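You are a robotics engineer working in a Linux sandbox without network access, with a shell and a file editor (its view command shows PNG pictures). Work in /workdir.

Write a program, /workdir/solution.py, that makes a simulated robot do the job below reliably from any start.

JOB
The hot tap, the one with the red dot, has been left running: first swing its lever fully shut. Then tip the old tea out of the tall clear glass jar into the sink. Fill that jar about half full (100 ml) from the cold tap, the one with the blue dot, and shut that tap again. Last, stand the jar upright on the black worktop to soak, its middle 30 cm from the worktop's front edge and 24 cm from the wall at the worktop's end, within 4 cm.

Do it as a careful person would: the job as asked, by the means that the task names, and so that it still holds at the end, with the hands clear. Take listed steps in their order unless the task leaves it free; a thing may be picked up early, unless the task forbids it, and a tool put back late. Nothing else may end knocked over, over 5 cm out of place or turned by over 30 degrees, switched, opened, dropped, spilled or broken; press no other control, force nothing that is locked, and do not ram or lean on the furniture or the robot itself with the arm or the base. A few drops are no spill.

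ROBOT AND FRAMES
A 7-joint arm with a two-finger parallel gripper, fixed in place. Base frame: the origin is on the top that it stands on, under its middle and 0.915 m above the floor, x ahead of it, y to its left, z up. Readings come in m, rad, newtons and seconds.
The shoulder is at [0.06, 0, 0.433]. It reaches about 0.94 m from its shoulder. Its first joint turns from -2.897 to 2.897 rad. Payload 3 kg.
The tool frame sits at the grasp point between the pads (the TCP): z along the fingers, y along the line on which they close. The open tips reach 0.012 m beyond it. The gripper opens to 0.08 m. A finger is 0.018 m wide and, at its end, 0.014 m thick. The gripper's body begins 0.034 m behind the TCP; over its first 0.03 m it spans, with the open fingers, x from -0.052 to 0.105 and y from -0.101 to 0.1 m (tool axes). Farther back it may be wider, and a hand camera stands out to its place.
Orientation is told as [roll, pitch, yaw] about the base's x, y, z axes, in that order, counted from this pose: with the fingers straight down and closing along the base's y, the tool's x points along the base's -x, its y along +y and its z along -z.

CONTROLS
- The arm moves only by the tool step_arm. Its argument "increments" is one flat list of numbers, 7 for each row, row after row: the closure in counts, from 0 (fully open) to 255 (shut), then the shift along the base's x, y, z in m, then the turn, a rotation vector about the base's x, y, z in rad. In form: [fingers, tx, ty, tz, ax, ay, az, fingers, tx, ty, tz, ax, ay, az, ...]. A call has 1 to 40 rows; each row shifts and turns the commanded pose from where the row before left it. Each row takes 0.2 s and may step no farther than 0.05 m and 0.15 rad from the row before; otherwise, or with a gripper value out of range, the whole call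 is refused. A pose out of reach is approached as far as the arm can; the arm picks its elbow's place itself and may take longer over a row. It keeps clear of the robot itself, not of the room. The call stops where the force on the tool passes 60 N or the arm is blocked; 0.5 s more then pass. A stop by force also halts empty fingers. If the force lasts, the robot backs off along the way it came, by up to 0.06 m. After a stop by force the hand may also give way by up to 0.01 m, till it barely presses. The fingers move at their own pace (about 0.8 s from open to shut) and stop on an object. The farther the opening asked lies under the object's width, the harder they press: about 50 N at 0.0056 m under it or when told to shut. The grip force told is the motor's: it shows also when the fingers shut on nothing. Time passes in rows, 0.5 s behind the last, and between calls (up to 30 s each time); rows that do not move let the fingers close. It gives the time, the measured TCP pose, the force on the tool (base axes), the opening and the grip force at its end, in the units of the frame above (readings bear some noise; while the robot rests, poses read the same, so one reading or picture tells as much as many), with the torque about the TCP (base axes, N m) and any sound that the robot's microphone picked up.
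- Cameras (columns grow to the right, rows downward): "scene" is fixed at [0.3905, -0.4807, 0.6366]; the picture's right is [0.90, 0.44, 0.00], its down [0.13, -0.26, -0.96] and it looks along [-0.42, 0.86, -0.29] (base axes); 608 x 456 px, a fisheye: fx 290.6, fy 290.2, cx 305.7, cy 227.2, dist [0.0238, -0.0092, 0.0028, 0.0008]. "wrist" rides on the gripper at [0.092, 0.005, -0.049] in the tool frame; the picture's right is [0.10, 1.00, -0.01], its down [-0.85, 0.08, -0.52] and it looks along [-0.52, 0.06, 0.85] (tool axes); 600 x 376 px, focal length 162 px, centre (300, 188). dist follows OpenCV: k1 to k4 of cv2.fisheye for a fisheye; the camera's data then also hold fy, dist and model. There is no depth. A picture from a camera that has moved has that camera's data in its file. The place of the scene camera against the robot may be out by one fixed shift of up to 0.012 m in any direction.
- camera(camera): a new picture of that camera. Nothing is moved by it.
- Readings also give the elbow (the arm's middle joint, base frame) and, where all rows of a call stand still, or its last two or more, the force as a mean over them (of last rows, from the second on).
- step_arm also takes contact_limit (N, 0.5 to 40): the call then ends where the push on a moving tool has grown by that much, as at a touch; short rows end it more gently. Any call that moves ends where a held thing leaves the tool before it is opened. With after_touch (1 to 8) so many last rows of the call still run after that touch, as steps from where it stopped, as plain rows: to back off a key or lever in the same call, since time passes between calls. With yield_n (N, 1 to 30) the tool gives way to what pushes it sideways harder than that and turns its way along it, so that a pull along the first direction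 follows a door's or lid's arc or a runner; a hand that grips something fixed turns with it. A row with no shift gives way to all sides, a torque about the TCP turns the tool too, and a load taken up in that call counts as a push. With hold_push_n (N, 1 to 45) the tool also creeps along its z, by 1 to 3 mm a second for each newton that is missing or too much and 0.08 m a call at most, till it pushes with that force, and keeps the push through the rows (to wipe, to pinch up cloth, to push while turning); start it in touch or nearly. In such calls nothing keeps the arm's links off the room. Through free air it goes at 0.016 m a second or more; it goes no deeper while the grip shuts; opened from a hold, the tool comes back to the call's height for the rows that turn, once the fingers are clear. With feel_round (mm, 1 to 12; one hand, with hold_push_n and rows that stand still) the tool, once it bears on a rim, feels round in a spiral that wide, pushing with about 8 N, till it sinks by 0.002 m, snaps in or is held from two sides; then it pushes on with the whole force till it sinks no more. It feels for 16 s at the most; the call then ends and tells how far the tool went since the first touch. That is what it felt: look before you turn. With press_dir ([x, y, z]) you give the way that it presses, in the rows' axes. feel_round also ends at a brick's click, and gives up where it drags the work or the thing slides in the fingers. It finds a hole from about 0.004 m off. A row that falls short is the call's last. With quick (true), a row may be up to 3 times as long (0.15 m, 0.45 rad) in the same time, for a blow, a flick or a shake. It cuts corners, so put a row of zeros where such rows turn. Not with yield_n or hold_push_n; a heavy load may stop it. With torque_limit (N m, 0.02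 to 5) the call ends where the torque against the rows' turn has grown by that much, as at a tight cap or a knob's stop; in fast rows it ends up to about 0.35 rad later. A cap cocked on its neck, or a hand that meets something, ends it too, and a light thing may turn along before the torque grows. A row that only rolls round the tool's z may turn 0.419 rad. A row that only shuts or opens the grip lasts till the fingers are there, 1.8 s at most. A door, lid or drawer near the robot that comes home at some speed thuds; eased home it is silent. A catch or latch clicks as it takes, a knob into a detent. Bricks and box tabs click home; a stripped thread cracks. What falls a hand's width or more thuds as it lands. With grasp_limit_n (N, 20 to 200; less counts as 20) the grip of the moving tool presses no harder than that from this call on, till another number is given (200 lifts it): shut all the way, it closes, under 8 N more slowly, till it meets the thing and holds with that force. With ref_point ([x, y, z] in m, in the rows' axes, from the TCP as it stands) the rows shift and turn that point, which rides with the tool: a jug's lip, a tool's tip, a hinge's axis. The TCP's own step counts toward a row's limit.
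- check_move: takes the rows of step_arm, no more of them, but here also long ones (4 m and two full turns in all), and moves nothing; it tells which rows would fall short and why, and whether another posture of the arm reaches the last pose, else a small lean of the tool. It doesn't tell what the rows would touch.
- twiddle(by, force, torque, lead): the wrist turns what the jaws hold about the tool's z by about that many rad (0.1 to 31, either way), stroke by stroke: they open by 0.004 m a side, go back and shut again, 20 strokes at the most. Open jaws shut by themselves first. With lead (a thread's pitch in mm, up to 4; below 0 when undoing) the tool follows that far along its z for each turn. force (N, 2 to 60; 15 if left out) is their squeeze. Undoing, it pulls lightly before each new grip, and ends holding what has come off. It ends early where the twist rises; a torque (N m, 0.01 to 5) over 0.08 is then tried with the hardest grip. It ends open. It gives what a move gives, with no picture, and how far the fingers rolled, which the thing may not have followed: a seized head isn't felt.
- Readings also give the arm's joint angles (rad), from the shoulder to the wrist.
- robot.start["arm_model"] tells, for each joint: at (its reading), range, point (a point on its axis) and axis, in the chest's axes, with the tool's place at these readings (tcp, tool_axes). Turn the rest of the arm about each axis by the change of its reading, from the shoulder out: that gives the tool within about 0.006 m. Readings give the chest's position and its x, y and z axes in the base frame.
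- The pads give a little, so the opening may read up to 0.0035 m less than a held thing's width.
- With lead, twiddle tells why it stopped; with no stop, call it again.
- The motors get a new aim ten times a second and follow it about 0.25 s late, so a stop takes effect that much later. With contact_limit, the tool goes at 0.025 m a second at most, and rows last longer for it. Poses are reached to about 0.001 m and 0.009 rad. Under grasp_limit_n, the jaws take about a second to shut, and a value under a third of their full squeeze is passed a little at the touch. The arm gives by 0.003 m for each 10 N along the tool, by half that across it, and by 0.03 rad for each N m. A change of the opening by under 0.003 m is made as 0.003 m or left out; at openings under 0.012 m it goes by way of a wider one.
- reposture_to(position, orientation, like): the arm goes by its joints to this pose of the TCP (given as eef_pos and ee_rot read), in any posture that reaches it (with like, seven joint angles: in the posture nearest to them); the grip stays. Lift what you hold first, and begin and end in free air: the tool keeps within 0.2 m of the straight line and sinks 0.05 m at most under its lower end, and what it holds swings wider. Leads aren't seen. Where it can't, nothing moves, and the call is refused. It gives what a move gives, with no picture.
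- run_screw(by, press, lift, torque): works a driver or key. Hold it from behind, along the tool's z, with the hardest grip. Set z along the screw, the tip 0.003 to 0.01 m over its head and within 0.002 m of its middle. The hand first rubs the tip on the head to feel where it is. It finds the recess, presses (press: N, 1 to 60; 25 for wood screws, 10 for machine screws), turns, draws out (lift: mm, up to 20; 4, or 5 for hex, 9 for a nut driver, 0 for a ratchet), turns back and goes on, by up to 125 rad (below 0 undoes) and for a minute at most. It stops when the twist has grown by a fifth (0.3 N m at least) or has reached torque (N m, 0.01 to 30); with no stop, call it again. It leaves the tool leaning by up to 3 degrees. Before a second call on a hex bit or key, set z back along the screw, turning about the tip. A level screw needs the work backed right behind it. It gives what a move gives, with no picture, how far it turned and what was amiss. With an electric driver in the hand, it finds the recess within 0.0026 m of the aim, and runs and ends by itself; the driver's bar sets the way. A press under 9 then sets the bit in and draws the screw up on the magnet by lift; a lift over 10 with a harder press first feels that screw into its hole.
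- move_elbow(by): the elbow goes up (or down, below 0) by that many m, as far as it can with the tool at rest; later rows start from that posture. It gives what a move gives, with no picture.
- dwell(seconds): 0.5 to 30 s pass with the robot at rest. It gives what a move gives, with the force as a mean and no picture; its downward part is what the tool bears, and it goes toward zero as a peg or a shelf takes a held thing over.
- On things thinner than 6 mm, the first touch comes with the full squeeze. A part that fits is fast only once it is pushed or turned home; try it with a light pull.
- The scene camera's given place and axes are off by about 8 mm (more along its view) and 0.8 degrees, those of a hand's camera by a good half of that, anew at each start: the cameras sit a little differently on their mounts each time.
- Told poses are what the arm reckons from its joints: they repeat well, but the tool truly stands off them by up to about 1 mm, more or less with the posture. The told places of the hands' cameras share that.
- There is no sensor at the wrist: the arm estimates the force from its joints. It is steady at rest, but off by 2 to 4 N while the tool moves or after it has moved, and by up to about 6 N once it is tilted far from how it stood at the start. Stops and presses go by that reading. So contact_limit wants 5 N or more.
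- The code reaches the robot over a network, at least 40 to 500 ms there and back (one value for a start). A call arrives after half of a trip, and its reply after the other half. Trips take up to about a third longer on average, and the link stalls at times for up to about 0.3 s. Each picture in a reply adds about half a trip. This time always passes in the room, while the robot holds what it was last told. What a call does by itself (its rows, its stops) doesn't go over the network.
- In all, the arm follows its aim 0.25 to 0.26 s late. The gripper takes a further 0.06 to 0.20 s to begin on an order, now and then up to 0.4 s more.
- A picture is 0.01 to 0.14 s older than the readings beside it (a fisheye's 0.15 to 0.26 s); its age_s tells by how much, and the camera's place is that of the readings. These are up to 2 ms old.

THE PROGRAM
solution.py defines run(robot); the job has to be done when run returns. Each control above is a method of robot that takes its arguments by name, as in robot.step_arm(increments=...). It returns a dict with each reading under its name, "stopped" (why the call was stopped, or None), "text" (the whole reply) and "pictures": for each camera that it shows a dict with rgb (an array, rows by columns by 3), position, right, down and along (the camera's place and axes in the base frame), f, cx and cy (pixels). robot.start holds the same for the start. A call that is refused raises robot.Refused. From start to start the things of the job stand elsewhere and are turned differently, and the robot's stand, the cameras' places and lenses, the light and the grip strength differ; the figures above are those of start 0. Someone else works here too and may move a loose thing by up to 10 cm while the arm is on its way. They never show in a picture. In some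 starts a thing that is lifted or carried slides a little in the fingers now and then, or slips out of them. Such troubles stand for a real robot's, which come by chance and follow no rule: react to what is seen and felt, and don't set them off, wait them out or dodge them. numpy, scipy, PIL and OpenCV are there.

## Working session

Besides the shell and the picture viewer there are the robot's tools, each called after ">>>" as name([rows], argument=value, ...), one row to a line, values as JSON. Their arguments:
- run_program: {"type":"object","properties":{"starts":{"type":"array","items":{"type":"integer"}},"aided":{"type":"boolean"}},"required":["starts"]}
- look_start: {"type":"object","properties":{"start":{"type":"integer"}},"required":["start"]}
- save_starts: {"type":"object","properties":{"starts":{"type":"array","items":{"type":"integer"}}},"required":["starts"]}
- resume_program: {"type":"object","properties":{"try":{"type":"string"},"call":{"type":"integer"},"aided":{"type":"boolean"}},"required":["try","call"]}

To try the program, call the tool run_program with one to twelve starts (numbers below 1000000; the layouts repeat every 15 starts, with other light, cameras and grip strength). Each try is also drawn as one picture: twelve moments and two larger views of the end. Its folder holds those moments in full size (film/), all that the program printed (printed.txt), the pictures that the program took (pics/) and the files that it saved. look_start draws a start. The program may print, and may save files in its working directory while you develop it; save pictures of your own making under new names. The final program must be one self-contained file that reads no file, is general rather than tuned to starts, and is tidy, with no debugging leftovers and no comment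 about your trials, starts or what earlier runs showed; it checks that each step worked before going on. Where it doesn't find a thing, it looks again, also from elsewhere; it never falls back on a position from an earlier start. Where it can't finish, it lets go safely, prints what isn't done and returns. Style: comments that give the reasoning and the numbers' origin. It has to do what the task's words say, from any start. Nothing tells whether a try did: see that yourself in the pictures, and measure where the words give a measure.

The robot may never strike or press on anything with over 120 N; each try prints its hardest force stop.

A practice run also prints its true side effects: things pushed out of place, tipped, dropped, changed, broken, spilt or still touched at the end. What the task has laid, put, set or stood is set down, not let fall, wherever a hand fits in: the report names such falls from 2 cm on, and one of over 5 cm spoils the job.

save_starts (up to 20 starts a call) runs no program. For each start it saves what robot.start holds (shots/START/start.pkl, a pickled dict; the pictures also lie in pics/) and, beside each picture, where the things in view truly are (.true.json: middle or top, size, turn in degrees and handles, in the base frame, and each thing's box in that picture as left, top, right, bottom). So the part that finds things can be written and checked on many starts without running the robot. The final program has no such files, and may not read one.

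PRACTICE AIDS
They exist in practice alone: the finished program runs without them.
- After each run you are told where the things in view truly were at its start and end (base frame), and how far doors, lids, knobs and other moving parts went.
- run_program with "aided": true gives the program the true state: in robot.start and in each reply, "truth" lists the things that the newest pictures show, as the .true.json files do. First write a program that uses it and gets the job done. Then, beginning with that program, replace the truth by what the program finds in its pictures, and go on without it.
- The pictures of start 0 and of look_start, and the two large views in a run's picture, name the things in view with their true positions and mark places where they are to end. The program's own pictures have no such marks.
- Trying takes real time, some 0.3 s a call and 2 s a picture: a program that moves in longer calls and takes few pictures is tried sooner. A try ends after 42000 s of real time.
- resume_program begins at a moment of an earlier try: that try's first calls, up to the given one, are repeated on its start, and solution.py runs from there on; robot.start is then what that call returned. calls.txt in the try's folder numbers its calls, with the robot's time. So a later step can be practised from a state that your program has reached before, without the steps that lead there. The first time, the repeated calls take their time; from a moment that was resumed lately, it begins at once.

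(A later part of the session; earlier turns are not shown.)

View /workdir/dev/m_scene0.png

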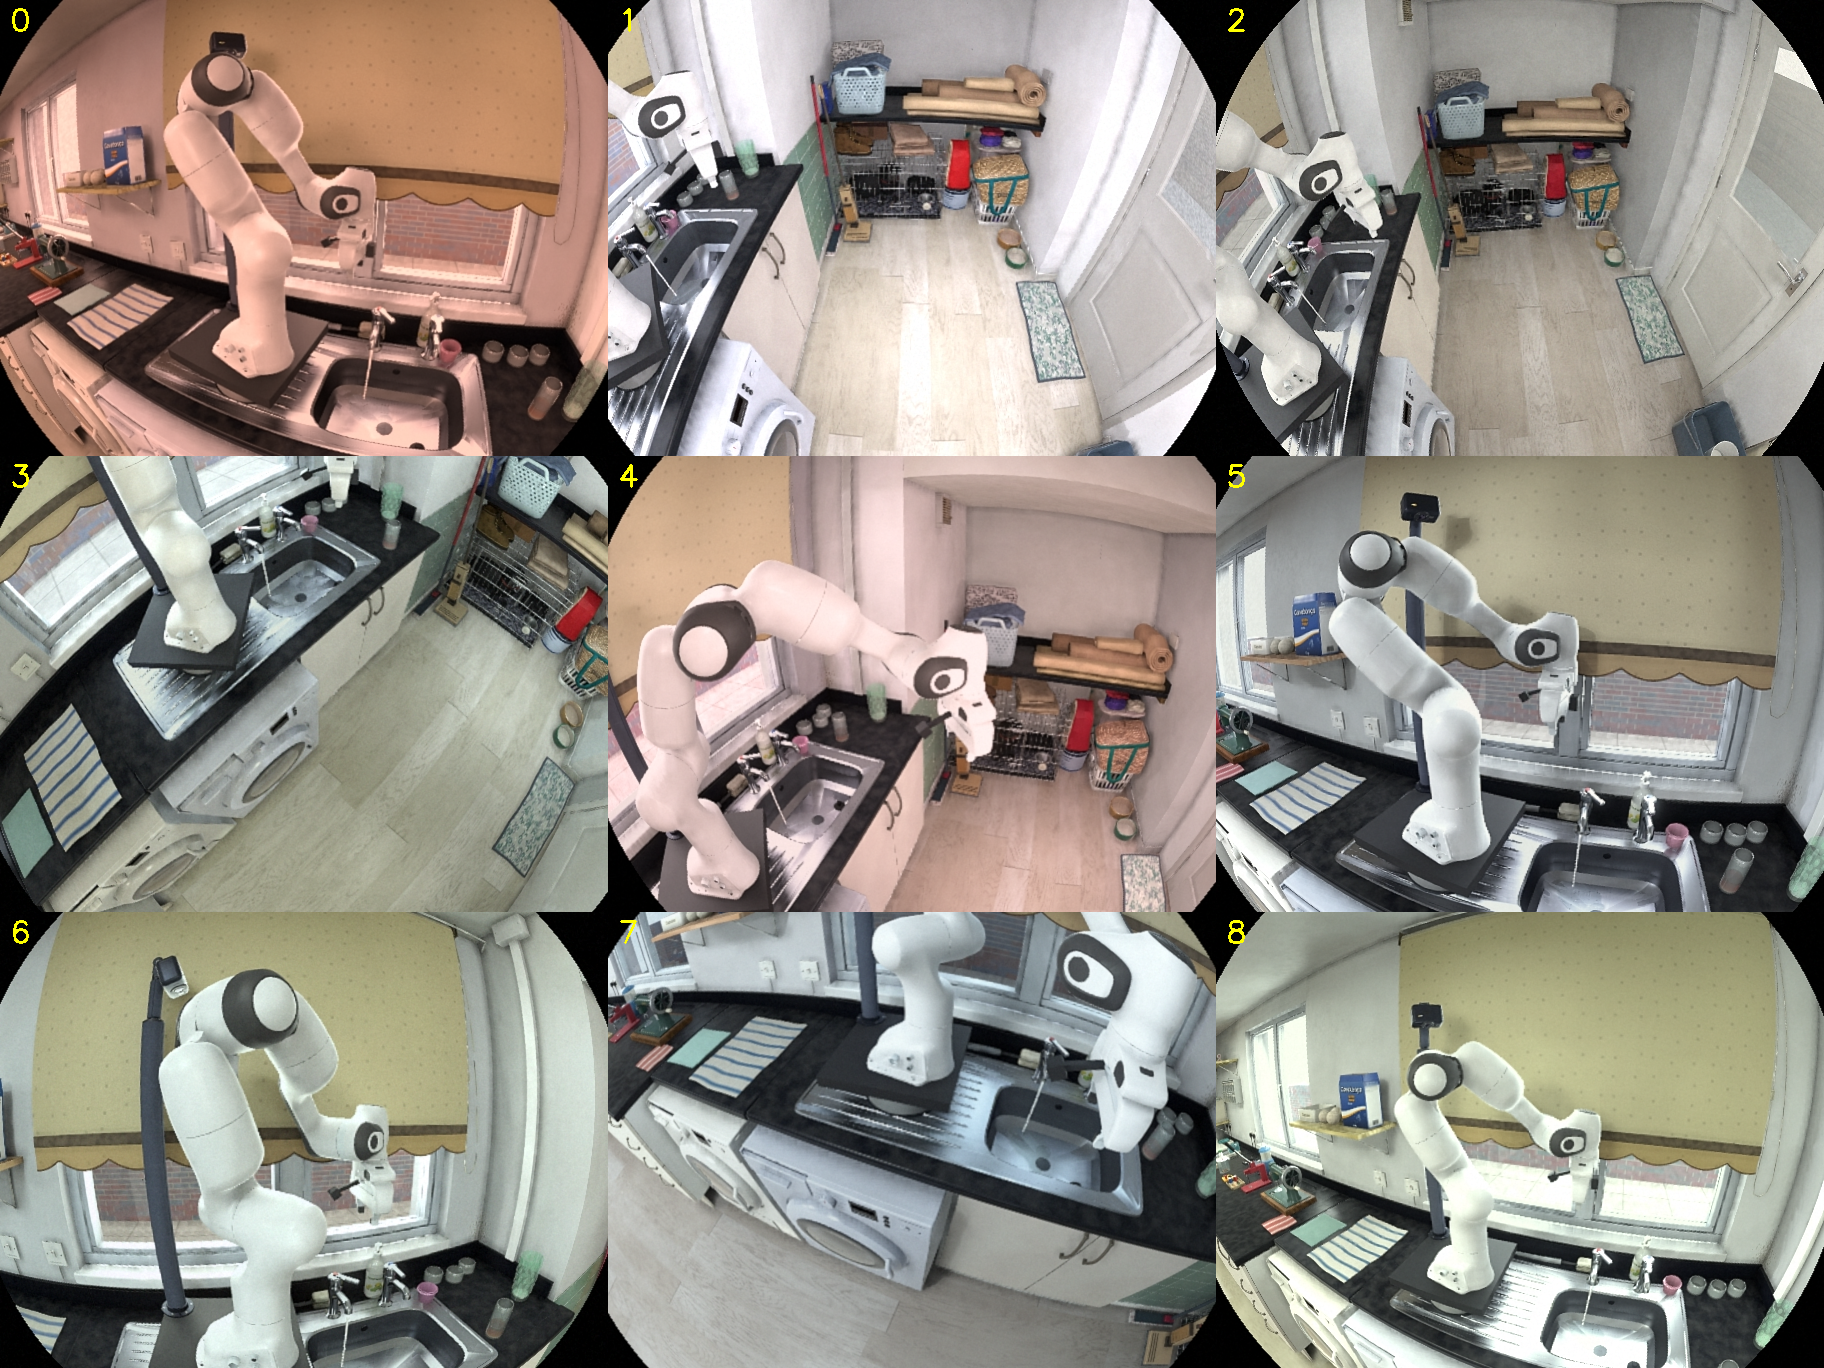

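View /workdir/dev/m_wrist0.png

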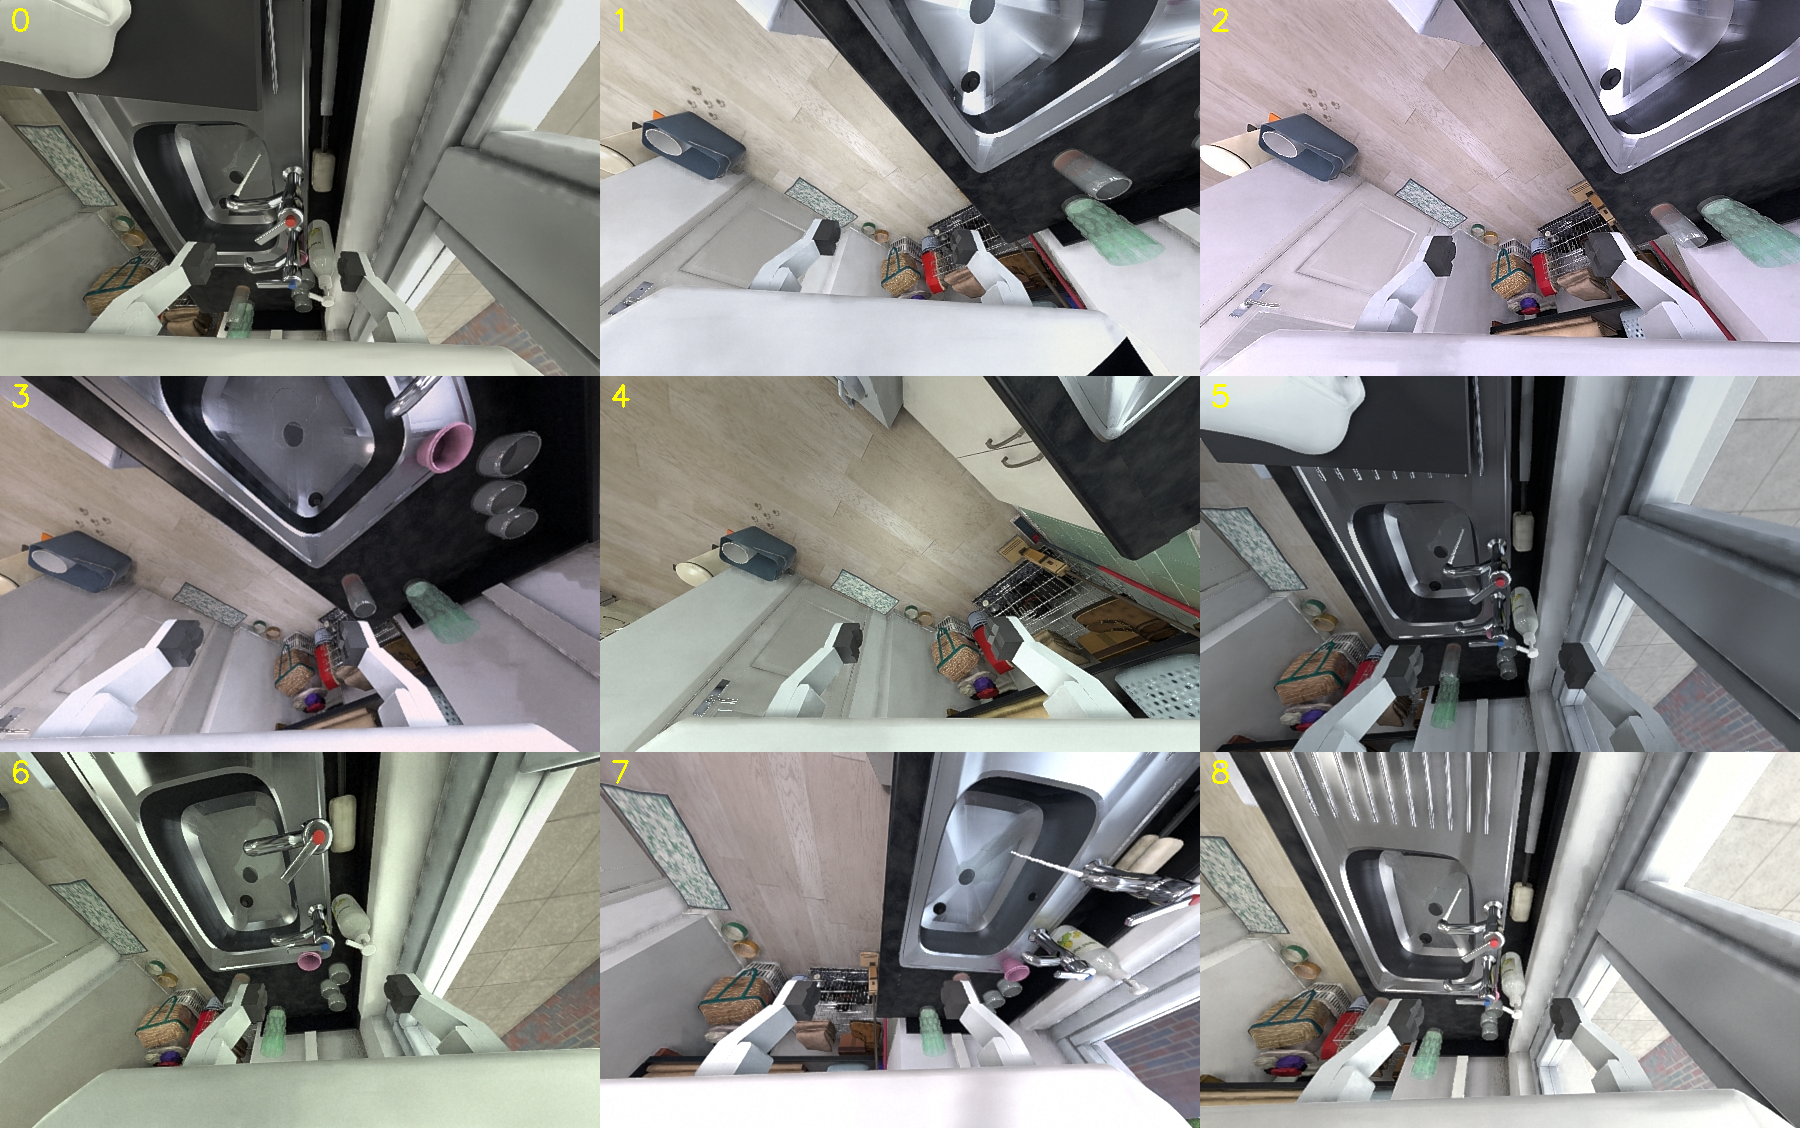

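```bash
cd /workdir; cat > dev/tab2.py <<'E'
import json,pickle,numpy as np,sys
np.set_printoptions(precision=3,suppress=True,linewidth=200)
for s in range(20):
    d=pickle.load(open(f'shots/{s}/start.pkl','rb'))
    T={}
    for c in('scene','wrist'):
        for t in json.load(open(f'shots/{s}/pics/000_{c}.true.json'))['things']: T[t['name']]=t
    h=np.array(T['hot tap lever']['pivot']); we=np.array(T['worktop end']['top']); sk=np.array(T['sink']['centre'])
    a=np.arctan2(*(we-sk)[[1,0]])
    yaw=a+np.radians(5.2)
    R=np.array([[np.cos(yaw),np.sin(yaw),0],[-np.sin(yaw),np.cos(yaw),0],[0,0,1]])
    o=np.array([h[0],h[1],we[2]])
    f=lambda p:R@(np.array(p)-o)
    w=d['pictures']['wrist']; Rt=np.array(d['arm_model']['tool_axes'])
    print(s,'yaw %.1f %.1f'%(np.degrees(yaw),T['sink']['yaw']+90-np.degrees(yaw)),'sh',f([.06,0,.433]),'jar',f(T['small glass jar']['centre'])[:2],'we',f(we)[:2],'sink',f(sk)[:2],'cold',f(T['cold tap lever']['pivot']) if 'cold tap lever' in T else '', 'cup',f(T['pink dosing cup']['centre'])[:2] if 'pink dosing cup' in T else '')
    print('      tcp',f(d['eef_pos']),'cam',Rt@(w['position']-d['eef_pos']),Rt@w['along'],Rt@w['right'],w['f'])
    if s==0: print('goal',f([.779,.161,0]), 'soap',f(T['hand soap bottle']['centre']), 'handles',f(T['hot tap lever']['handles'][0]),f(T['cold tap lever']['handles'][0]))
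    if s==1: print('goal',f([.485,.617,0]))
E
python3 dev/tab2.py
```

```text
0 yaw 6.1 -0.1 sh [-0.257 -0.245  0.438] jar [ 0.509 -0.217] we [ 0.514 -0.242] sink [-0.145 -0.182] cold [ 0.18  -0.004  0.134] cup [ 0.243 -0.001]
      tcp [-0.083  0.001  0.284] cam [ 0.093  0.004 -0.049] [-0.519  0.056  0.853] [ 0.095  0.995 -0.007] 161.9
goal [ 0.475 -0.161  0.005] soap [0.17  0.065 0.083] handles [ 0.035 -0.042  0.155] [ 0.18  -0.058  0.155]
1 yaw 46.8 0.2 sh [-0.266 -0.274  0.443] jar [ 0.446 -0.215] we [ 0.515 -0.242] sink [-0.146 -0.182] cold  cup 
      tcp [ 0.103 -0.441  0.306] cam [ 0.091 -0.005 -0.049] [-0.627  0.029  0.778] [0.082 0.996 0.028] 164.6
goal [ 0.474 -0.162  0.01 ]
2 yaw 38.5 -0.5 sh [-0.295 -0.275  0.441] jar [ 0.563 -0.34 ] we [ 0.515 -0.242] sink [-0.145 -0.182] cold  cup 
      tcp [ 0.04  -0.493  0.322] cam [ 0.095 -0.003 -0.05 ] [-0.624 -0.066  0.779] [-0.062  0.997  0.034] 166.4
3 yaw 49.7 0.3 sh [-0.317 -0.263  0.447] jar [ 0.459 -0.351] we [ 0.515 -0.243] sink [-0.146 -0.182] cold [ 0.179 -0.004  0.134] cup [ 0.305 -0.046]
      tcp [ 0.167 -0.312  0.334] cam [ 0.085  0.004 -0.045] [-0.54   0.059  0.84 ] [ 0.063  0.998 -0.029] 162.0
4 yaw 49.6 0.4 sh [-0.336 -0.266  0.44 ] jar [ 0.431 -0.143] we [ 0.515 -0.242] sink [-0.145 -0.182] cold  cup 
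      tcp [ 0.101 -0.726  0.347] cam [ 0.086 -0.006 -0.047] [-0.525 -0.063  0.849] [-0.097  0.995  0.015] 152.9
5 yaw 4.1 -0.1 sh [-0.276 -0.251  0.445] jar [ 0.424 -0.184] we [ 0.515 -0.242] sink [-0.145 -0.182] cold [ 0.18  -0.005  0.134] cup 
      tcp [-0.095 -0.012  0.36 ] cam [ 0.095 -0.004 -0.048] [-0.509  0.063  0.858] [ 0.044  0.998 -0.047] 169.0
6 yaw 4.1 -0.1 sh [-0.233 -0.209  0.442] jar [ 0.403 -0.304] we [ 0.515 -0.241] sink [-0.145 -0.181] cold [ 0.179 -0.004  0.134] cup [ 0.316 -0.045]
      tcp [ 0.073 -0.021  0.346] cam [ 0.085 -0.007 -0.045] [-0.571 -0.044  0.82 ] [-0.087  0.996 -0.007] 158.4
7 yaw -4.4 0.4 sh [-0.311 -0.2    0.443] jar [ 0.396 -0.158] we [ 0.515 -0.242] sink [-0.144 -0.182] cold  cup 
      tcp [ 0.046 -0.451  0.313] cam [ 0.086  0.004 -0.048] [-0.615  0.06   0.786] [ 0.051  0.998 -0.036] 158.7
8 yaw -3.4 0.4 sh [-0.381 -0.217  0.445] jar [ 0.415 -0.397] we [ 0.514 -0.242] sink [-0.145 -0.182] cold [ 0.18  -0.004  0.134] cup 
      tcp [-0.088 -0.011  0.361] cam [ 0.094  0.005 -0.049] [-0.559  0.046  0.828] [ 0.034  0.999 -0.033] 167.6
9 yaw -5.8 -0.2 sh [-0.305 -0.208  0.446] jar [ 0.427 -0.113] we [ 0.515 -0.242] sink [-0.145 -0.182] cold [ 0.18  -0.004  0.134] cup [ 0.246 -0.019]
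      tcp [ 0.099 -0.292  0.308] cam [ 0.088 -0.004 -0.046] [-0.612  0.066  0.788] [ 0.085  0.996 -0.018] 163.0
10 yaw 40.2 -0.2 sh [-0.294 -0.287  0.441] jar [ 0.395 -0.166] we [ 0.515 -0.243] sink [-0.145 -0.183] cold [ 0.18  -0.004  0.134] cup [0.234 0.003]
      tcp [ 0.042 -0.079  0.405] cam [ 0.096  0.002 -0.049] [-0.522  0.052  0.852] [ 0.095  0.995 -0.002] 141.8
11 yaw 51.7 0.3 sh [-0.321 -0.284  0.445] jar [ 0.457 -0.378] we [ 0.516 -0.243] sink [-0.145 -0.182] cold [ 0.18  -0.004  0.134] cup [ 0.316 -0.003]
      tcp [ 0.033 -0.113  0.327] cam [ 0.094 -0.004 -0.048] [-0.522  0.01   0.853] [0.021 1.    0.001] 158.2
12 yaw -3.5 -0.5 sh [-0.236 -0.207  0.446] jar [ 0.501 -0.223] we [ 0.515 -0.242] sink [-0.145 -0.182] cold  cup 
      tcp [ 0.153 -0.465  0.34 ] cam [ 0.092 -0.001 -0.047] [-0.617  0.027  0.787] [0.079 0.996 0.028] 157.4
13 yaw 49.3 -0.3 sh [-0.293 -0.291  0.443] jar [ 0.472 -0.408] we [ 0.514 -0.242] sink [-0.146 -0.182] cold [ 0.179 -0.004  0.134] cup [ 0.32  -0.001]
      tcp [ 0.146 -0.171  0.344] cam [ 0.088 -0.003 -0.048] [-0.57   0.01   0.821] [0.062 0.998 0.031] 156.5
14 yaw 3.0 -0.0 sh [-0.262 -0.21   0.448] jar [ 0.417 -0.08 ] we [ 0.516 -0.242] sink [-0.145 -0.182] cold [ 0.18  -0.004  0.134] cup [0.293 0.008]
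      tcp [ 0.176 -0.191  0.353] cam [ 0.09   0.001 -0.045] [-0.572  0.063  0.818] [0.119 0.993 0.007] 163.2
15 yaw 6.1 -0.1 sh [-0.257 -0.245  0.438] jar [ 0.509 -0.217] we [ 0.514 -0.242] sink [-0.145 -0.182] cold [ 0.18  -0.004  0.134] cup [ 0.243 -0.001]
      tcp [ 0.143 -0.069  0.405] cam [ 0.092  0.003 -0.051] [-0.517  0.011  0.856] [-0.002  1.    -0.014] 172.9
16 yaw 46.8 0.2 sh [-0.266 -0.274  0.443] jar [ 0.446 -0.215] we [ 0.515 -0.242] sink [-0.146 -0.182] cold [ 0.18  -0.004  0.134] cup [ 0.246 -0.006]
      tcp [ 0.156 -0.251  0.382] cam [ 0.092 -0.005 -0.044] [-0.596  0.053  0.801] [ 0.019  0.999 -0.052] 155.1
17 yaw 38.5 -0.5 sh [-0.295 -0.275  0.441] jar [ 0.563 -0.34 ] we [ 0.515 -0.242] sink [-0.145 -0.182] cold [ 0.18  -0.004  0.134] cup [ 0.305 -0.013]
      tcp [ 0.094 -0.128  0.307] cam [ 0.086 -0.005 -0.046] [-0.513 -0.059  0.856] [0.049 0.994 0.097] 169.6
18 yaw 49.7 0.3 sh [-0.317 -0.263  0.447] jar [ 0.459 -0.351] we [ 0.515 -0.243] sink [-0.146 -0.182] cold  cup 
      tcp [ 0.092 -0.553  0.32 ] cam [ 0.094  0.003 -0.046] [-0.593 -0.058  0.803] [-0.1    0.995 -0.002] 145.0
19 yaw 49.6 0.4 sh [-0.336 -0.266  0.44 ] jar [ 0.431 -0.143] we [ 0.515 -0.242] sink [-0.145 -0.182] cold [ 0.181 -0.004  0.134] cup 
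      tcp [ 0.128 -0.374  0.377] cam [ 0.093 -0.005 -0.048] [-0.607  0.05   0.793] [ 0.012  0.999 -0.054] 170.9
```

```bash
cd /workdir; cat > dev/base.py <<'E'
import numpy as np, cv2, json, pickle, time
from scipy.spatial.transform import Rotation as Rot
np.set_printoptions(precision=4,suppress=True,linewidth=200)
R0=np.diag([-1.,1,-1])
def Rz(a): return Rot.from_rotvec([0,0,a]).as_matrix()
def Ry(a): return Rot.from_rotvec([0,a,0]).as_matrix()
def Rx(a): return Rot.from_rotvec([a,0,0]).as_matrix()
rad=np.radians
def ori(yaw,lean=0,roll=0):
    return Rz(rad(yaw))@Ry(-rad(lean))@R0@Rz(rad(roll))
class Arm:
    def __init__(s,robot):
        s.r=robot; s.grip=0; s.T={}; s.upd(robot.start)
    def upd(s,o):
        s.o=o
        if 'eef_pos' in o:
            s.p=np.array(o['eef_pos']); s.R=Rot.from_euler('xyz',o['ee_rot']).as_matrix()@R0
        tr=o.get('truth')
        if tr:
            for t in (tr['things'] if isinstance(tr,dict) else tr): s.T[t['name']]=t
        return o
    def frame(s):
        T=s.T
        h=np.array(T['hot tap lever']['pivot']); we=np.array(T['worktop end']['top']); sk=np.array(T['sink']['centre'])
        s.yaw=np.arctan2(*(we-sk)[[1,0]])+rad(5.2); s.K=Rz(s.yaw); s.O=np.array([h[0],h[1],we[2]])
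        json.dump({'yaw':s.yaw,'O':list(s.O)},open('frame.json','w'))
    def B(s,q): return s.O+s.K@np.array(q,float)
    def C(s,p): return s.K.T@(np.array(p)-s.O)
    def rows(s,way,v=0.04,w=0.12):
        rows=[];p,R=s.p,s.R
        for p1,R1 in way:
            d=np.array(p1)-p; rv=Rot.from_matrix(R1@R.T).as_rotvec()
            n=max(1,int(np.ceil(max(np.linalg.norm(d)/v,np.linalg.norm(rv)/w))))
            rows+=[[s.grip,*(d/n),*(rv/n)]]*n; p,R=np.array(p1),R1
        return rows
    def run(s,rows,**k):
        for i in range(0,len(rows),40):
            o=s.upd(s.r.step_arm(increments=[float(x) for r in rows[i:i+40] for x in r],**k))
            if o['stopped']: print('STOP',o['stopped']); break
        return o
    def go(s,p,R,v=0.04,w=0.12,**k): return s.run(s.rows([(p,R)],v,w),**k)
    def goc(s,q,R,**k):
        o=s.go(s.B(q),s.K@R,**k)
        print('t %.1f'%o['clock'],'at',s.C(s.p),'err',s.C(s.p)-q,'roterr',Rot.from_matrix(s.R@(s.K@R).T).as_rotvec(),'F',o['contact_force'],'q',o['joint angles'])
        return o
    def pic(s,c='wrist'):
        return s.upd(s.r.camera(camera=c))['pictures'][c]
E
cat > dev/e1.py <<'E'
def run(robot):
    a=Arm(robot); a.frame()
    print(robot.start['truth'])
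    o=a.goc([0.05,-0.2,0.33],ori(0))
    print(o['text'],list(o.keys()),list(o['pictures'].keys()))
    a.pic(); print(a.o['text'],list(a.o.keys()))
    for q,R in [([0.15,-0.2,0.25],ori(0)),([0.1,-0.13,0.22],ori(60)),([0.1,-0.1,0.2],ori(90)),([0.18,-0.2,0.14],ori(80,35)),([0.0,-0.04,0.2],ori(60)),([0.18,-0.04,0.22],ori(60)),([0.4,-0.22,0.3],ori(0)),([0.5,-0.25,0.33],ori(0,10)),([0.35,-0.25,0.2],ori(0,40))]:
        a.goc(q,R); a.pic()
    a.pic('scene')
    print(a.T)
    for i in range(3): print(robot.dwell(seconds=1)['text'])
E
cat dev/base.py dev/e1.py > solution.py
```

```text
(no output)
```

>>> run_program(starts=[3], aided=true)

```text
start 3: the program ran to its end; ended at 30 s after 24 calls; force stops 0; side effects: none; picture: runs/003_start3/film.png
truly, at the start (base frame, m): hot tap lever middle [0.072, 0.412, 0.128], turned to 40.0 degrees (shut 0.0, open 90.0); small glass jar middle [0.629, 0.535, 0.043], turned 158.0 degrees; sink middle [0.109, 0.183, -0.091], turned -40.0 degrees; worktop end top [0.582, 0.648, -0.014], turned -40.0 degrees; cold tap lever middle [0.19, 0.541, 0.128], turned to 0.0 degrees (shut 0.0, open 90.0); hand soap pump middle [0.127, 0.577, 0.176], slid to -0.0 (shut 0.0, open 0.013); pink dosing cup middle [0.296, 0.615, 0.015], turned -23.0 degrees
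truly, at the end (base frame, m): hot tap lever middle [0.072, 0.412, 0.128], turned to 40.0 degrees (shut 0.0, open 90.0); small glass jar middle [0.629, 0.535, 0.043], turned 158.0 degrees; sink middle [0.109, 0.183, -0.091], turned -40.0 degrees; worktop end top [0.582, 0.648, -0.014], turned -40.0 degrees; pink dosing cup middle [0.296, 0.615, 0.015], turned -23.0 degrees; cold tap lever middle [0.19, 0.541, 0.128], turned to 0.0 degrees (shut 0.0, open 90.0); green tumbler middle [0.645, 0.745, 0.068], turned -40.0 degrees; glass ramekin middle [0.372, 0.798, 0.005], turned -55.0 degrees; glass ramekin middle [0.297, 0.76, 0.005], turned -99.0 degrees; hand soap pump middle [0.127, 0.577, 0.176], slid to -0.0 (shut 0.0, open 0.013); hand soap bottle middle [0.124, 0.584, 0.069], turned 20.0 degrees; glass ramekin middle [0.423, 0.872, 0.005], turned -8.0 degrees
truly, parts that move: hot tap lever turns from 0 (shut) to 90 (open) degrees: 40 at the start, 40 to 40 on the way, 40 at the end; cold tap lever turns from 0 (shut) to 90 (open) degrees: 0 at the start, 0 to 0 on the way, 0 at the end; hand soap pump slides from 0 (shut) to 13 (open) mm: -0 at the start, -0 to -0 on the way, -0 at the end
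urns', 'axis': [0.0, 0.0, 1.0], 'pivot': [0.183, 0.546, 0.12], 'now': 0.0, 'shut_open': [0.0, 90.0]}, 'hand soap pump': {'name': 'hand soap pump', 'centre': [0.127, 0.577, 0.176], 'handles': [[0.125, 0.583, 0.184]], 'moves': 'slides', 'axis': [-0.01, 0.0, -1.0], 'now': -0.0, 'shut_open': [0.0, 0.013]}, 'pink dosing cup': {'name': 'pink dosing cup', 'centre': [0.296, 0.615, 0.015], 'size': [0.066, 0.064, 0.05], 'yaw': -23.0, 'tilt': 0, 'foot_top_z': [-0.01, 0.04]}, 'hand soap bottle': {'name': 'hand soap bottle', 'centre': [0.124, 0.584, 0.069], 'size': [0.062, 0.062, 0.166], 'yaw': 20.0, 'tilt': 0, 'foot_top_z': [-0.015, 0.152]}, 'bottle brush': {'name': 'bottle brush', 'centre': [-0.087, 0.336, 0.009], 'size': [0.34, 0.044, 0.048], 'yaw': 50.0, 'tilt': 0, 'foot_top_z': [-0.015, 0.034]}, 'sink plug': {'name': 'sink plug', 'centre': [0.43, 0.421, -0.15], 'size': [0.049, 0.049, 0.028], 'yaw': -87.0, 'tilt': 0, 'foot_top_z': [-0.164, -0.136]}, 'glass ramekin': {'name': 'glass ramekin', 'centre': [0.423, 0.872, 0.005], 'size': [0.072, 0.072, 0.04], 'yaw': -8.0, 'tilt': 0, 'foot_top_z': [-0.015, 0.025]}, 'green tumbler': {'name': 'green tumbler', 'centre': [0.645, 0.745, 0.068], 'size': [0.092, 0.09, 0.165], 'yaw': -40.0, 'tilt': 0, 'foot_top_z': [-0.015, 0.151]}}
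clock: 26.1
eef_pos: [0.481, 0.5174, 0.1855]
ee_rot: [0.005, -0.698, 0.864]
contact_force: [-0.2, -1.2, -2.5]
mean force: [-0.33, -1.04, -2.51]
torque: [0.28, -0.22, 0.26]
finger_gap: 0.0801
finger_force: 0.0
joint angles: [0.808, 0.695, 0.143, 2.112, 0.279, -0.375, -0.278]
elbow: [0.2348, 0.2, 0.6229]
chest position: [0.0001, -0.0, 0.4329]
chest axes: [[1.0, 0.0, 0.0], [0.0, 1.0, 0.0], [0.0, 0.0, 1.0]]
clock: 27.8
eef_pos: [0.481, 0.5174, 0.1855]
ee_rot: [0.005, -0.698, 0.864]
contact_force: [-0.3, -1.1, -2.5]
mean force: [-0.34, -1.04, -2.51]
torque: [0.26, -0.21, 0.25]
finger_gap: 0.0801
finger_force: 0.1
joint angles: [0.808, 0.695, 0.143, 2.112, 0.279, -0.375, -0.278]
elbow: [0.2348, 0.2, 0.6229]
chest position: [0.0001, -0.0, 0.4329]
chest axes: [[1.0, 0.0, 0.0], [0.0, 1.0, 0.0], [0.0, 0.0, 1.0]]
clock: 29.6
eef_pos: [0.4811, 0.5174, 0.1855]
ee_rot: [0.005, -0.698, 0.864]
contact_force: [-0.4, -1.0, -2.4]
mean force: [-0.33, -1.05, -2.5]
torque: [0.26, -0.2, 0.25]
finger_gap: 0.0801
finger_force: 0.1
joint angles: [0.808, 0.695, 0.143, 2.112, 0.279, -0.375, -0.278]
elbow: [0.2348, 0.2, 0.6229]
chest position: [0.0001, -0.0, 0.4329]
chest axes: [[1.0, 0.0, 0.0], [0.0, 1.0, 0.0], [0.0, 0.0, 1.0]]
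```

```bash
cd /workdir/runs/003_start3; ls . pics | head -80; head -c 6000 printed.txt | tail -c 4600; cat calls.txt | cut -c1-150 | head -8
```

```text
.:
calls.txt
film
film.png
frame.json
pics
printed.txt
solution.py

pics:
000_scene.json
000_scene.png
000_wrist.json
000_wrist.png
002_wrist.json
002_wrist.png
004_wrist.json
004_wrist.png
007_wrist.json
007_wrist.png
009_wrist.json
009_wrist.png
011_wrist.json
011_wrist.png
014_wrist.json
014_wrist.png
016_wrist.json
016_wrist.png
019_wrist.json
019_wrist.png
021_wrist.json
021_wrist.png
023_wrist.json
023_wrist.png
024_scene.json
024_scene.png

torque: [0.22, -0.31, -0.1]
finger_gap: 0.0801
finger_force: 0.0
joint angles: [0.941, -0.349, 0.105, 2.77, 0.058, 0.717, 0.129]
elbow: [0.0349, -0.0198, 0.758]
joints allow a turn about the tool's z of: [2.443, -4.538]
chest position: [0.0001, -0.0, 0.4329]
chest axes: [[1.0, 0.0, 0.0], [0.0, 1.0, 0.0], [0.0, 0.0, 1.0]] ['stopped', 'text', 'clock', 'eef_pos', 'ee_rot', 'contact_force', 'torque', 'finger_gap', 'finger_force', 'joint angles', 'elbow', "joints allow a turn about the tool's z of", 'chest position', 'chest axes', 'truth', 'pictures'] []
taken ['stopped', 'text', 'taken', 'truth', 'pictures']
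t 4.2 at [ 0.1499 -0.2008  0.2499] err [-0.0001 -0.0008 -0.0001] roterr [-0.0018  0.0041  0.0004] F [0.1, -0.2, 0.0] q [0.894, 0.127, 0.103, 2.498, -0.023, 0.52, 0.15]
t 7.2 at [ 0.1004 -0.1295  0.2204] err [0.0004 0.0005 0.0004] roterr [ 0.0096 -0.0061  0.0021] F [-1.5, -0.4, 0.8] q [0.883, 0.14, 0.278, 2.611, -0.105, 0.387, -0.661]
t 9.4 at [ 0.0998 -0.099   0.1994] err [-0.0002  0.001  -0.0006] roterr [-0.0023  0.0019 -0.0004] F [-1.8, 1.5, 0.3] q [0.913, 0.23, 0.298, 2.562, -0.185, 0.368, -1.061]
t 11.7 at [ 0.1803 -0.1999  0.141 ] err [0.0003 0.0001 0.001 ] roterr [-0.0041  0.002   0.005 ] F [-0.3, 1.8, -0.8] q [-0.03, 0.763, 0.838, 2.381, 0.297, 0.234, -1.901]
t 14.2 at [-0.001  -0.0412  0.1999] err [-0.001  -0.0012 -0.0001] roterr [ 0.0049 -0.0078 -0.0058] F [0.6, -0.6, -0.3] q [1.367, 0.098, 0.103, 2.766, -0.061, 0.272, -0.38]
t 16.4 at [ 0.1812 -0.0394  0.2189] err [ 0.0012  0.0006 -0.0011] roterr [-0.0099  0.0039  0.0031] F [-1.4, 0.6, -0.4] q [1.255, 0.367, 0.035, 2.229, -0.021, 0.557, -0.613]
t 19.4 at [ 0.3993 -0.2197  0.3002] err [-0.0007  0.0003  0.0002] roterr [-0.001  -0.0058 -0.0076] F [0.8, 0.1, 1.1] q [1.087, 0.679, -0.201, 1.468, 0.143, 1.007, -0.007]
t 21.1 at [ 0.5006 -0.2495  0.3307] err [0.0006 0.0005 0.0007] roterr [-0.0009 -0.0018  0.006 ] F [-1.6, 0.6, -0.9] q [0.979, 0.955, -0.175, 0.948, 0.157, 1.075, -0.047]
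t 23.6 at [ 0.35   -0.2499  0.1996] err [ 0.      0.0001 -0.0004] roterr [ 0.0029  0.0005 -0.0017] F [-0.4, -1.0, -2.6] q [0.81, 0.696, 0.143, 2.114, 0.281, -0.379, -0.278]
{'hot tap lever': {'name': 'hot tap lever', 'centre': [0.072, 0.412, 0.128], 'handles': [[0.119, 0.411, 0.141]], 'moves': 'turns', 'axis': [0.0, 0.0, 1.0], 'pivot': [0.064, 0.412, 0.12], 'now': 40.0, 'shut_open': [0.0, 90.0]}, 'small glass jar': {'name': 'small glass jar', 'centre': [0.629, 0.535, 0.043], 'size': [0.06, 0.06, 0.115], 'yaw': 158.0, 'tilt': 0, 'foot_top_z': [-0.015, 0.101]}, 'sink': {'name': 'sink', 'centre': [0.109, 0.183, -0.091], 'size': [0.43, 0.99, 0.163], 'yaw': -40.0, 'tilt': 0, 'foot_top_z': [-0.172, -0.009]}, 'worktop end': {'name': 'worktop end', 'top': [0.582, 0.648, -0.014], 'size': [0.32, 0.24], 'yaw': -40.0}, 'cold tap lever': {'name': 'cold tap lever', 'centre': [0.19, 0.541, 0.128], 'handles': [[0.225, 0.511, 0.141]], 'moves': 'turns', 'axis': [0.0, 0.0, 1.0], 'pivot': [0.183, 0.546, 0.12], 'now': 0.0, 'shut_open': [0.0, 90.0]}, 'hand soap pump': {'name': 'hand soap pump', 'centre': [0.127, 0.577, 0.176], 'handles': [[0.125, 0.583, 0.184]], 'moves': 'slides', 'axis': [-0.01, 0.0, -1.0], 'now': -0.0, 'shut_open': [0.0, 0.013]}, 'pink dosing cup': {'name': 'pink dosing cup', 'centre': [0.296, 0.615, 0.015], 'size': [0.066, 0.064, 0.05], 'yaw': -23.0, 'tilt': 0, 'foot_top_z': [-0.01, 0.04]}, 'hand soap bottle': {'name': 'hand soap bottle', 'centre': [0.124, 0.584, 0.069], 'size': [0.062, 0.062, 0.166], 'yaw': 20.0, 'tilt': 0, 'foot_top_z': [-0.015, 0.152]}, 'bottle brush': {'name': 'bottle brush', 'centre': [-0.087, 0.336, 0.009], 'size': [0.34, 0.044, 0.048], 'yaw': 50.0, 'tilt': 0, 'foot_top_z': [-0.015, 0.034]}, 'sink plug': {'name': 'sink plug', 'centre': [0.43, 0.421,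 -0.15], 'size': [0.049, 0.049, 0.028], 'yaw': -87.0, 'tilt': 0, 'foot_top_z': [-0.164, -0.136]}, 'glass ramekin': {'name': 'glass ramekin', 'centre': [0.423, 0.872, 0.005], 'size': [0.072, 0.072, 0.04], 'yaw': -8.0, 'tilt': 0, 'foot_top_z': [-0.015, 0.025]}, 'green tumbler': {'name': 'green tumbler', 'centre': [0.645, 0.745, 0.068], 'size': [0.092, 0.09, 0.165], 'yaw': -40.0, 'tilt': 0, 'foot_top_z': [-0.015, 0.151]}}
clock: 26.1
eef_pos: [0.481, 0.5174, 0.1855]
ee_rot: [0.005, -0.698, 0.864]
contact_force: [-0.2, -1.2, -2.5]
mean force: [-0.33, -1.04, -2.51]
torque: [0.28, -0.22, 0.26]
finger_gap: 0.0801
finger_force: 0.0
joint angles: [0.808, 0.695, 0.143, 2.112, 0.279, -0.375, -0.278]
elbow: [0.2348, 0.2, 0.6229]
chest position: [0.0001, -0.0, 0.4329]
chest axes: [[1.0, 0.0, 0.0], [0.0, 1.0, 0.0], [0.0, 0.0, 1.1 2.3 s step_arm
2 2.6 s camera
3 4.2 s step_arm
4 4.5 s camera
5 7.2 s step_arm
6 7.5 s camera
7 9.4 s step_arm
8 9.6 s camera
```

View /workdir/runs/003_start3/film.png

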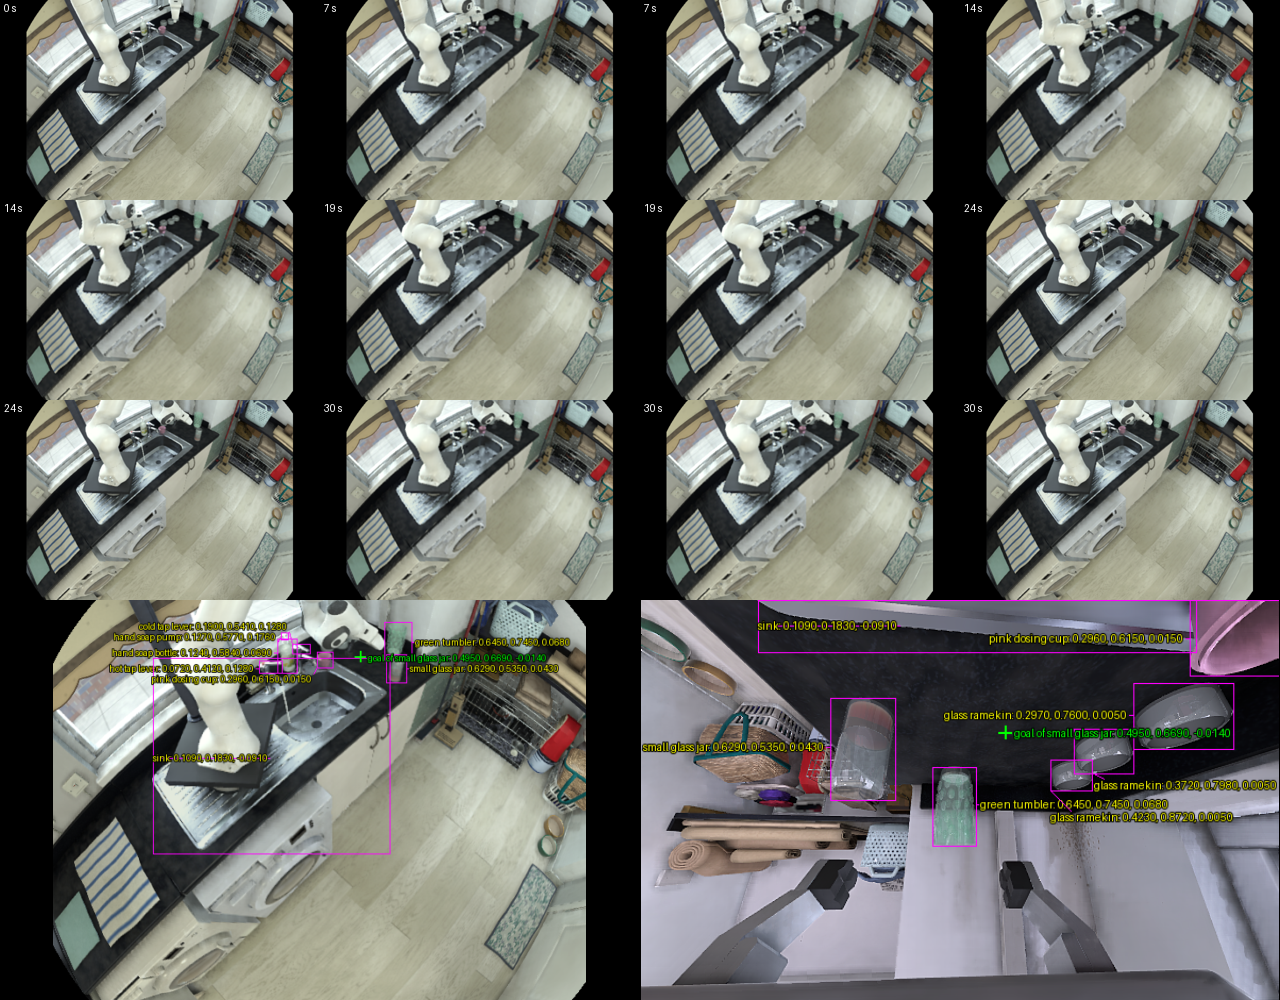

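```bash
cd /workdir; cat > dev/util.py <<'E'
import numpy as np, cv2, json, glob, os, pickle
np.set_printoptions(precision=4,suppress=True,linewidth=200)
def load(path):
    d=json.load(open(path.replace('.png','.json')))
    for k in('position','right','down','along','dist'):
        if k in d: d[k]=np.array(d[k])
    d['rgb']=cv2.imread(path)[:,:,::-1].copy(); d['path']=path
    return d
def pics(run,cam='wrist'): return [load(p) for p in sorted(glob.glob(f'/workdir/runs/{run}*/pics/*_{cam}.png'))]
def mont(ims,cols,out,scale=1,labels=None):
    ims=[cv2.resize(np.ascontiguousarray(i),None,fx=scale,fy=scale,interpolation=cv2.INTER_CUBIC if scale>1 else cv2.INTER_AREA) for i in ims]
    ims=[np.dstack([i]*3) if i.ndim==2 else i for i in ims]
    h=max(i.shape[0] for i in ims); w=max(i.shape[1] for i in ims)
    rows=(len(ims)+cols-1)//cols
    M=np.zeros((rows*h,cols*w,3),np.uint8)
    for k,i in enumerate(ims):
        y,x=k//cols*h,k%cols*w
        M[y:y+i.shape[0],x:x+i.shape[1]]=i
        if labels: cv2.putText(M,str(labels[k]),(x+3,y+14),0,.5,(255,255,0),1)
    cv2.imwrite(out,M[:,:,::-1])
def frame(run):
    f=json.load(open(glob.glob(f'/workdir/runs/{run}*/frame.json')[0])); c,s=np.cos(f['yaw']),np.sin(f['yaw'])
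    return np.array(f['O']),np.array([[c,-s,0],[s,c,0],[0,0,1]])
def toC(p,O,K):
    q=dict(p); q['position']=K.T@(p['position']-O)
    for k in('right','down','along'): q[k]=K.T@p[k]
    return q
def ray(p,u,v):
    d=p['along']+p['right']*(u-p['cx'])/p['f']+p['down']*(v-p['cy'])/p['f']; return d/np.linalg.norm(d)
def onz(p,u,v,z):
    d=ray(p,u,v); return p['position']+d*(z-p['position'][2])/d[2]
def proj(p,X):
    d=np.asarray(X,float)-p['position']; z=d@p['along']; z=np.where(z>1e-3,z,np.nan)
    return np.stack([p['cx']+p['f']*(d@p['right'])/z,p['cy']+p['f']*(d@p['down'])/z],-1)
def ortho(p,u0,u1,v0,v1,z=0,res=.001):
    U,V=np.meshgrid(np.arange(u0,u1,res),np.arange(v1,v0,-res))
    m=np.nan_to_num(proj(p,np.dstack([U,V,0*U+z])),nan=-9).astype(np.float32)
    return cv2.remap(p['rgb'],m[...,0],m[...,1],cv2.INTER_CUBIC)
def tri(L):
    A=0;b=0
    for p,u,v in L:
        d=ray(p,u,v); M=np.eye(3)-np.outer(d,d); A=A+M; b=b+M@p['position']
    X=np.linalg.solve(A,b); return X,[np.round(proj(p,X)-[u,v],1) for p,u,v in L]
E
cd dev; python3 -c "
from util import *
P=pics('003')[1:]
mont([p['rgb'] for p in P[:6]],2,'a.png',1.6,list(range(6)))
mont([p['rgb'] for p in P[6:]],2,'b.png',1.6,list(range(6,10)))
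"
```

```text
(no output)
```

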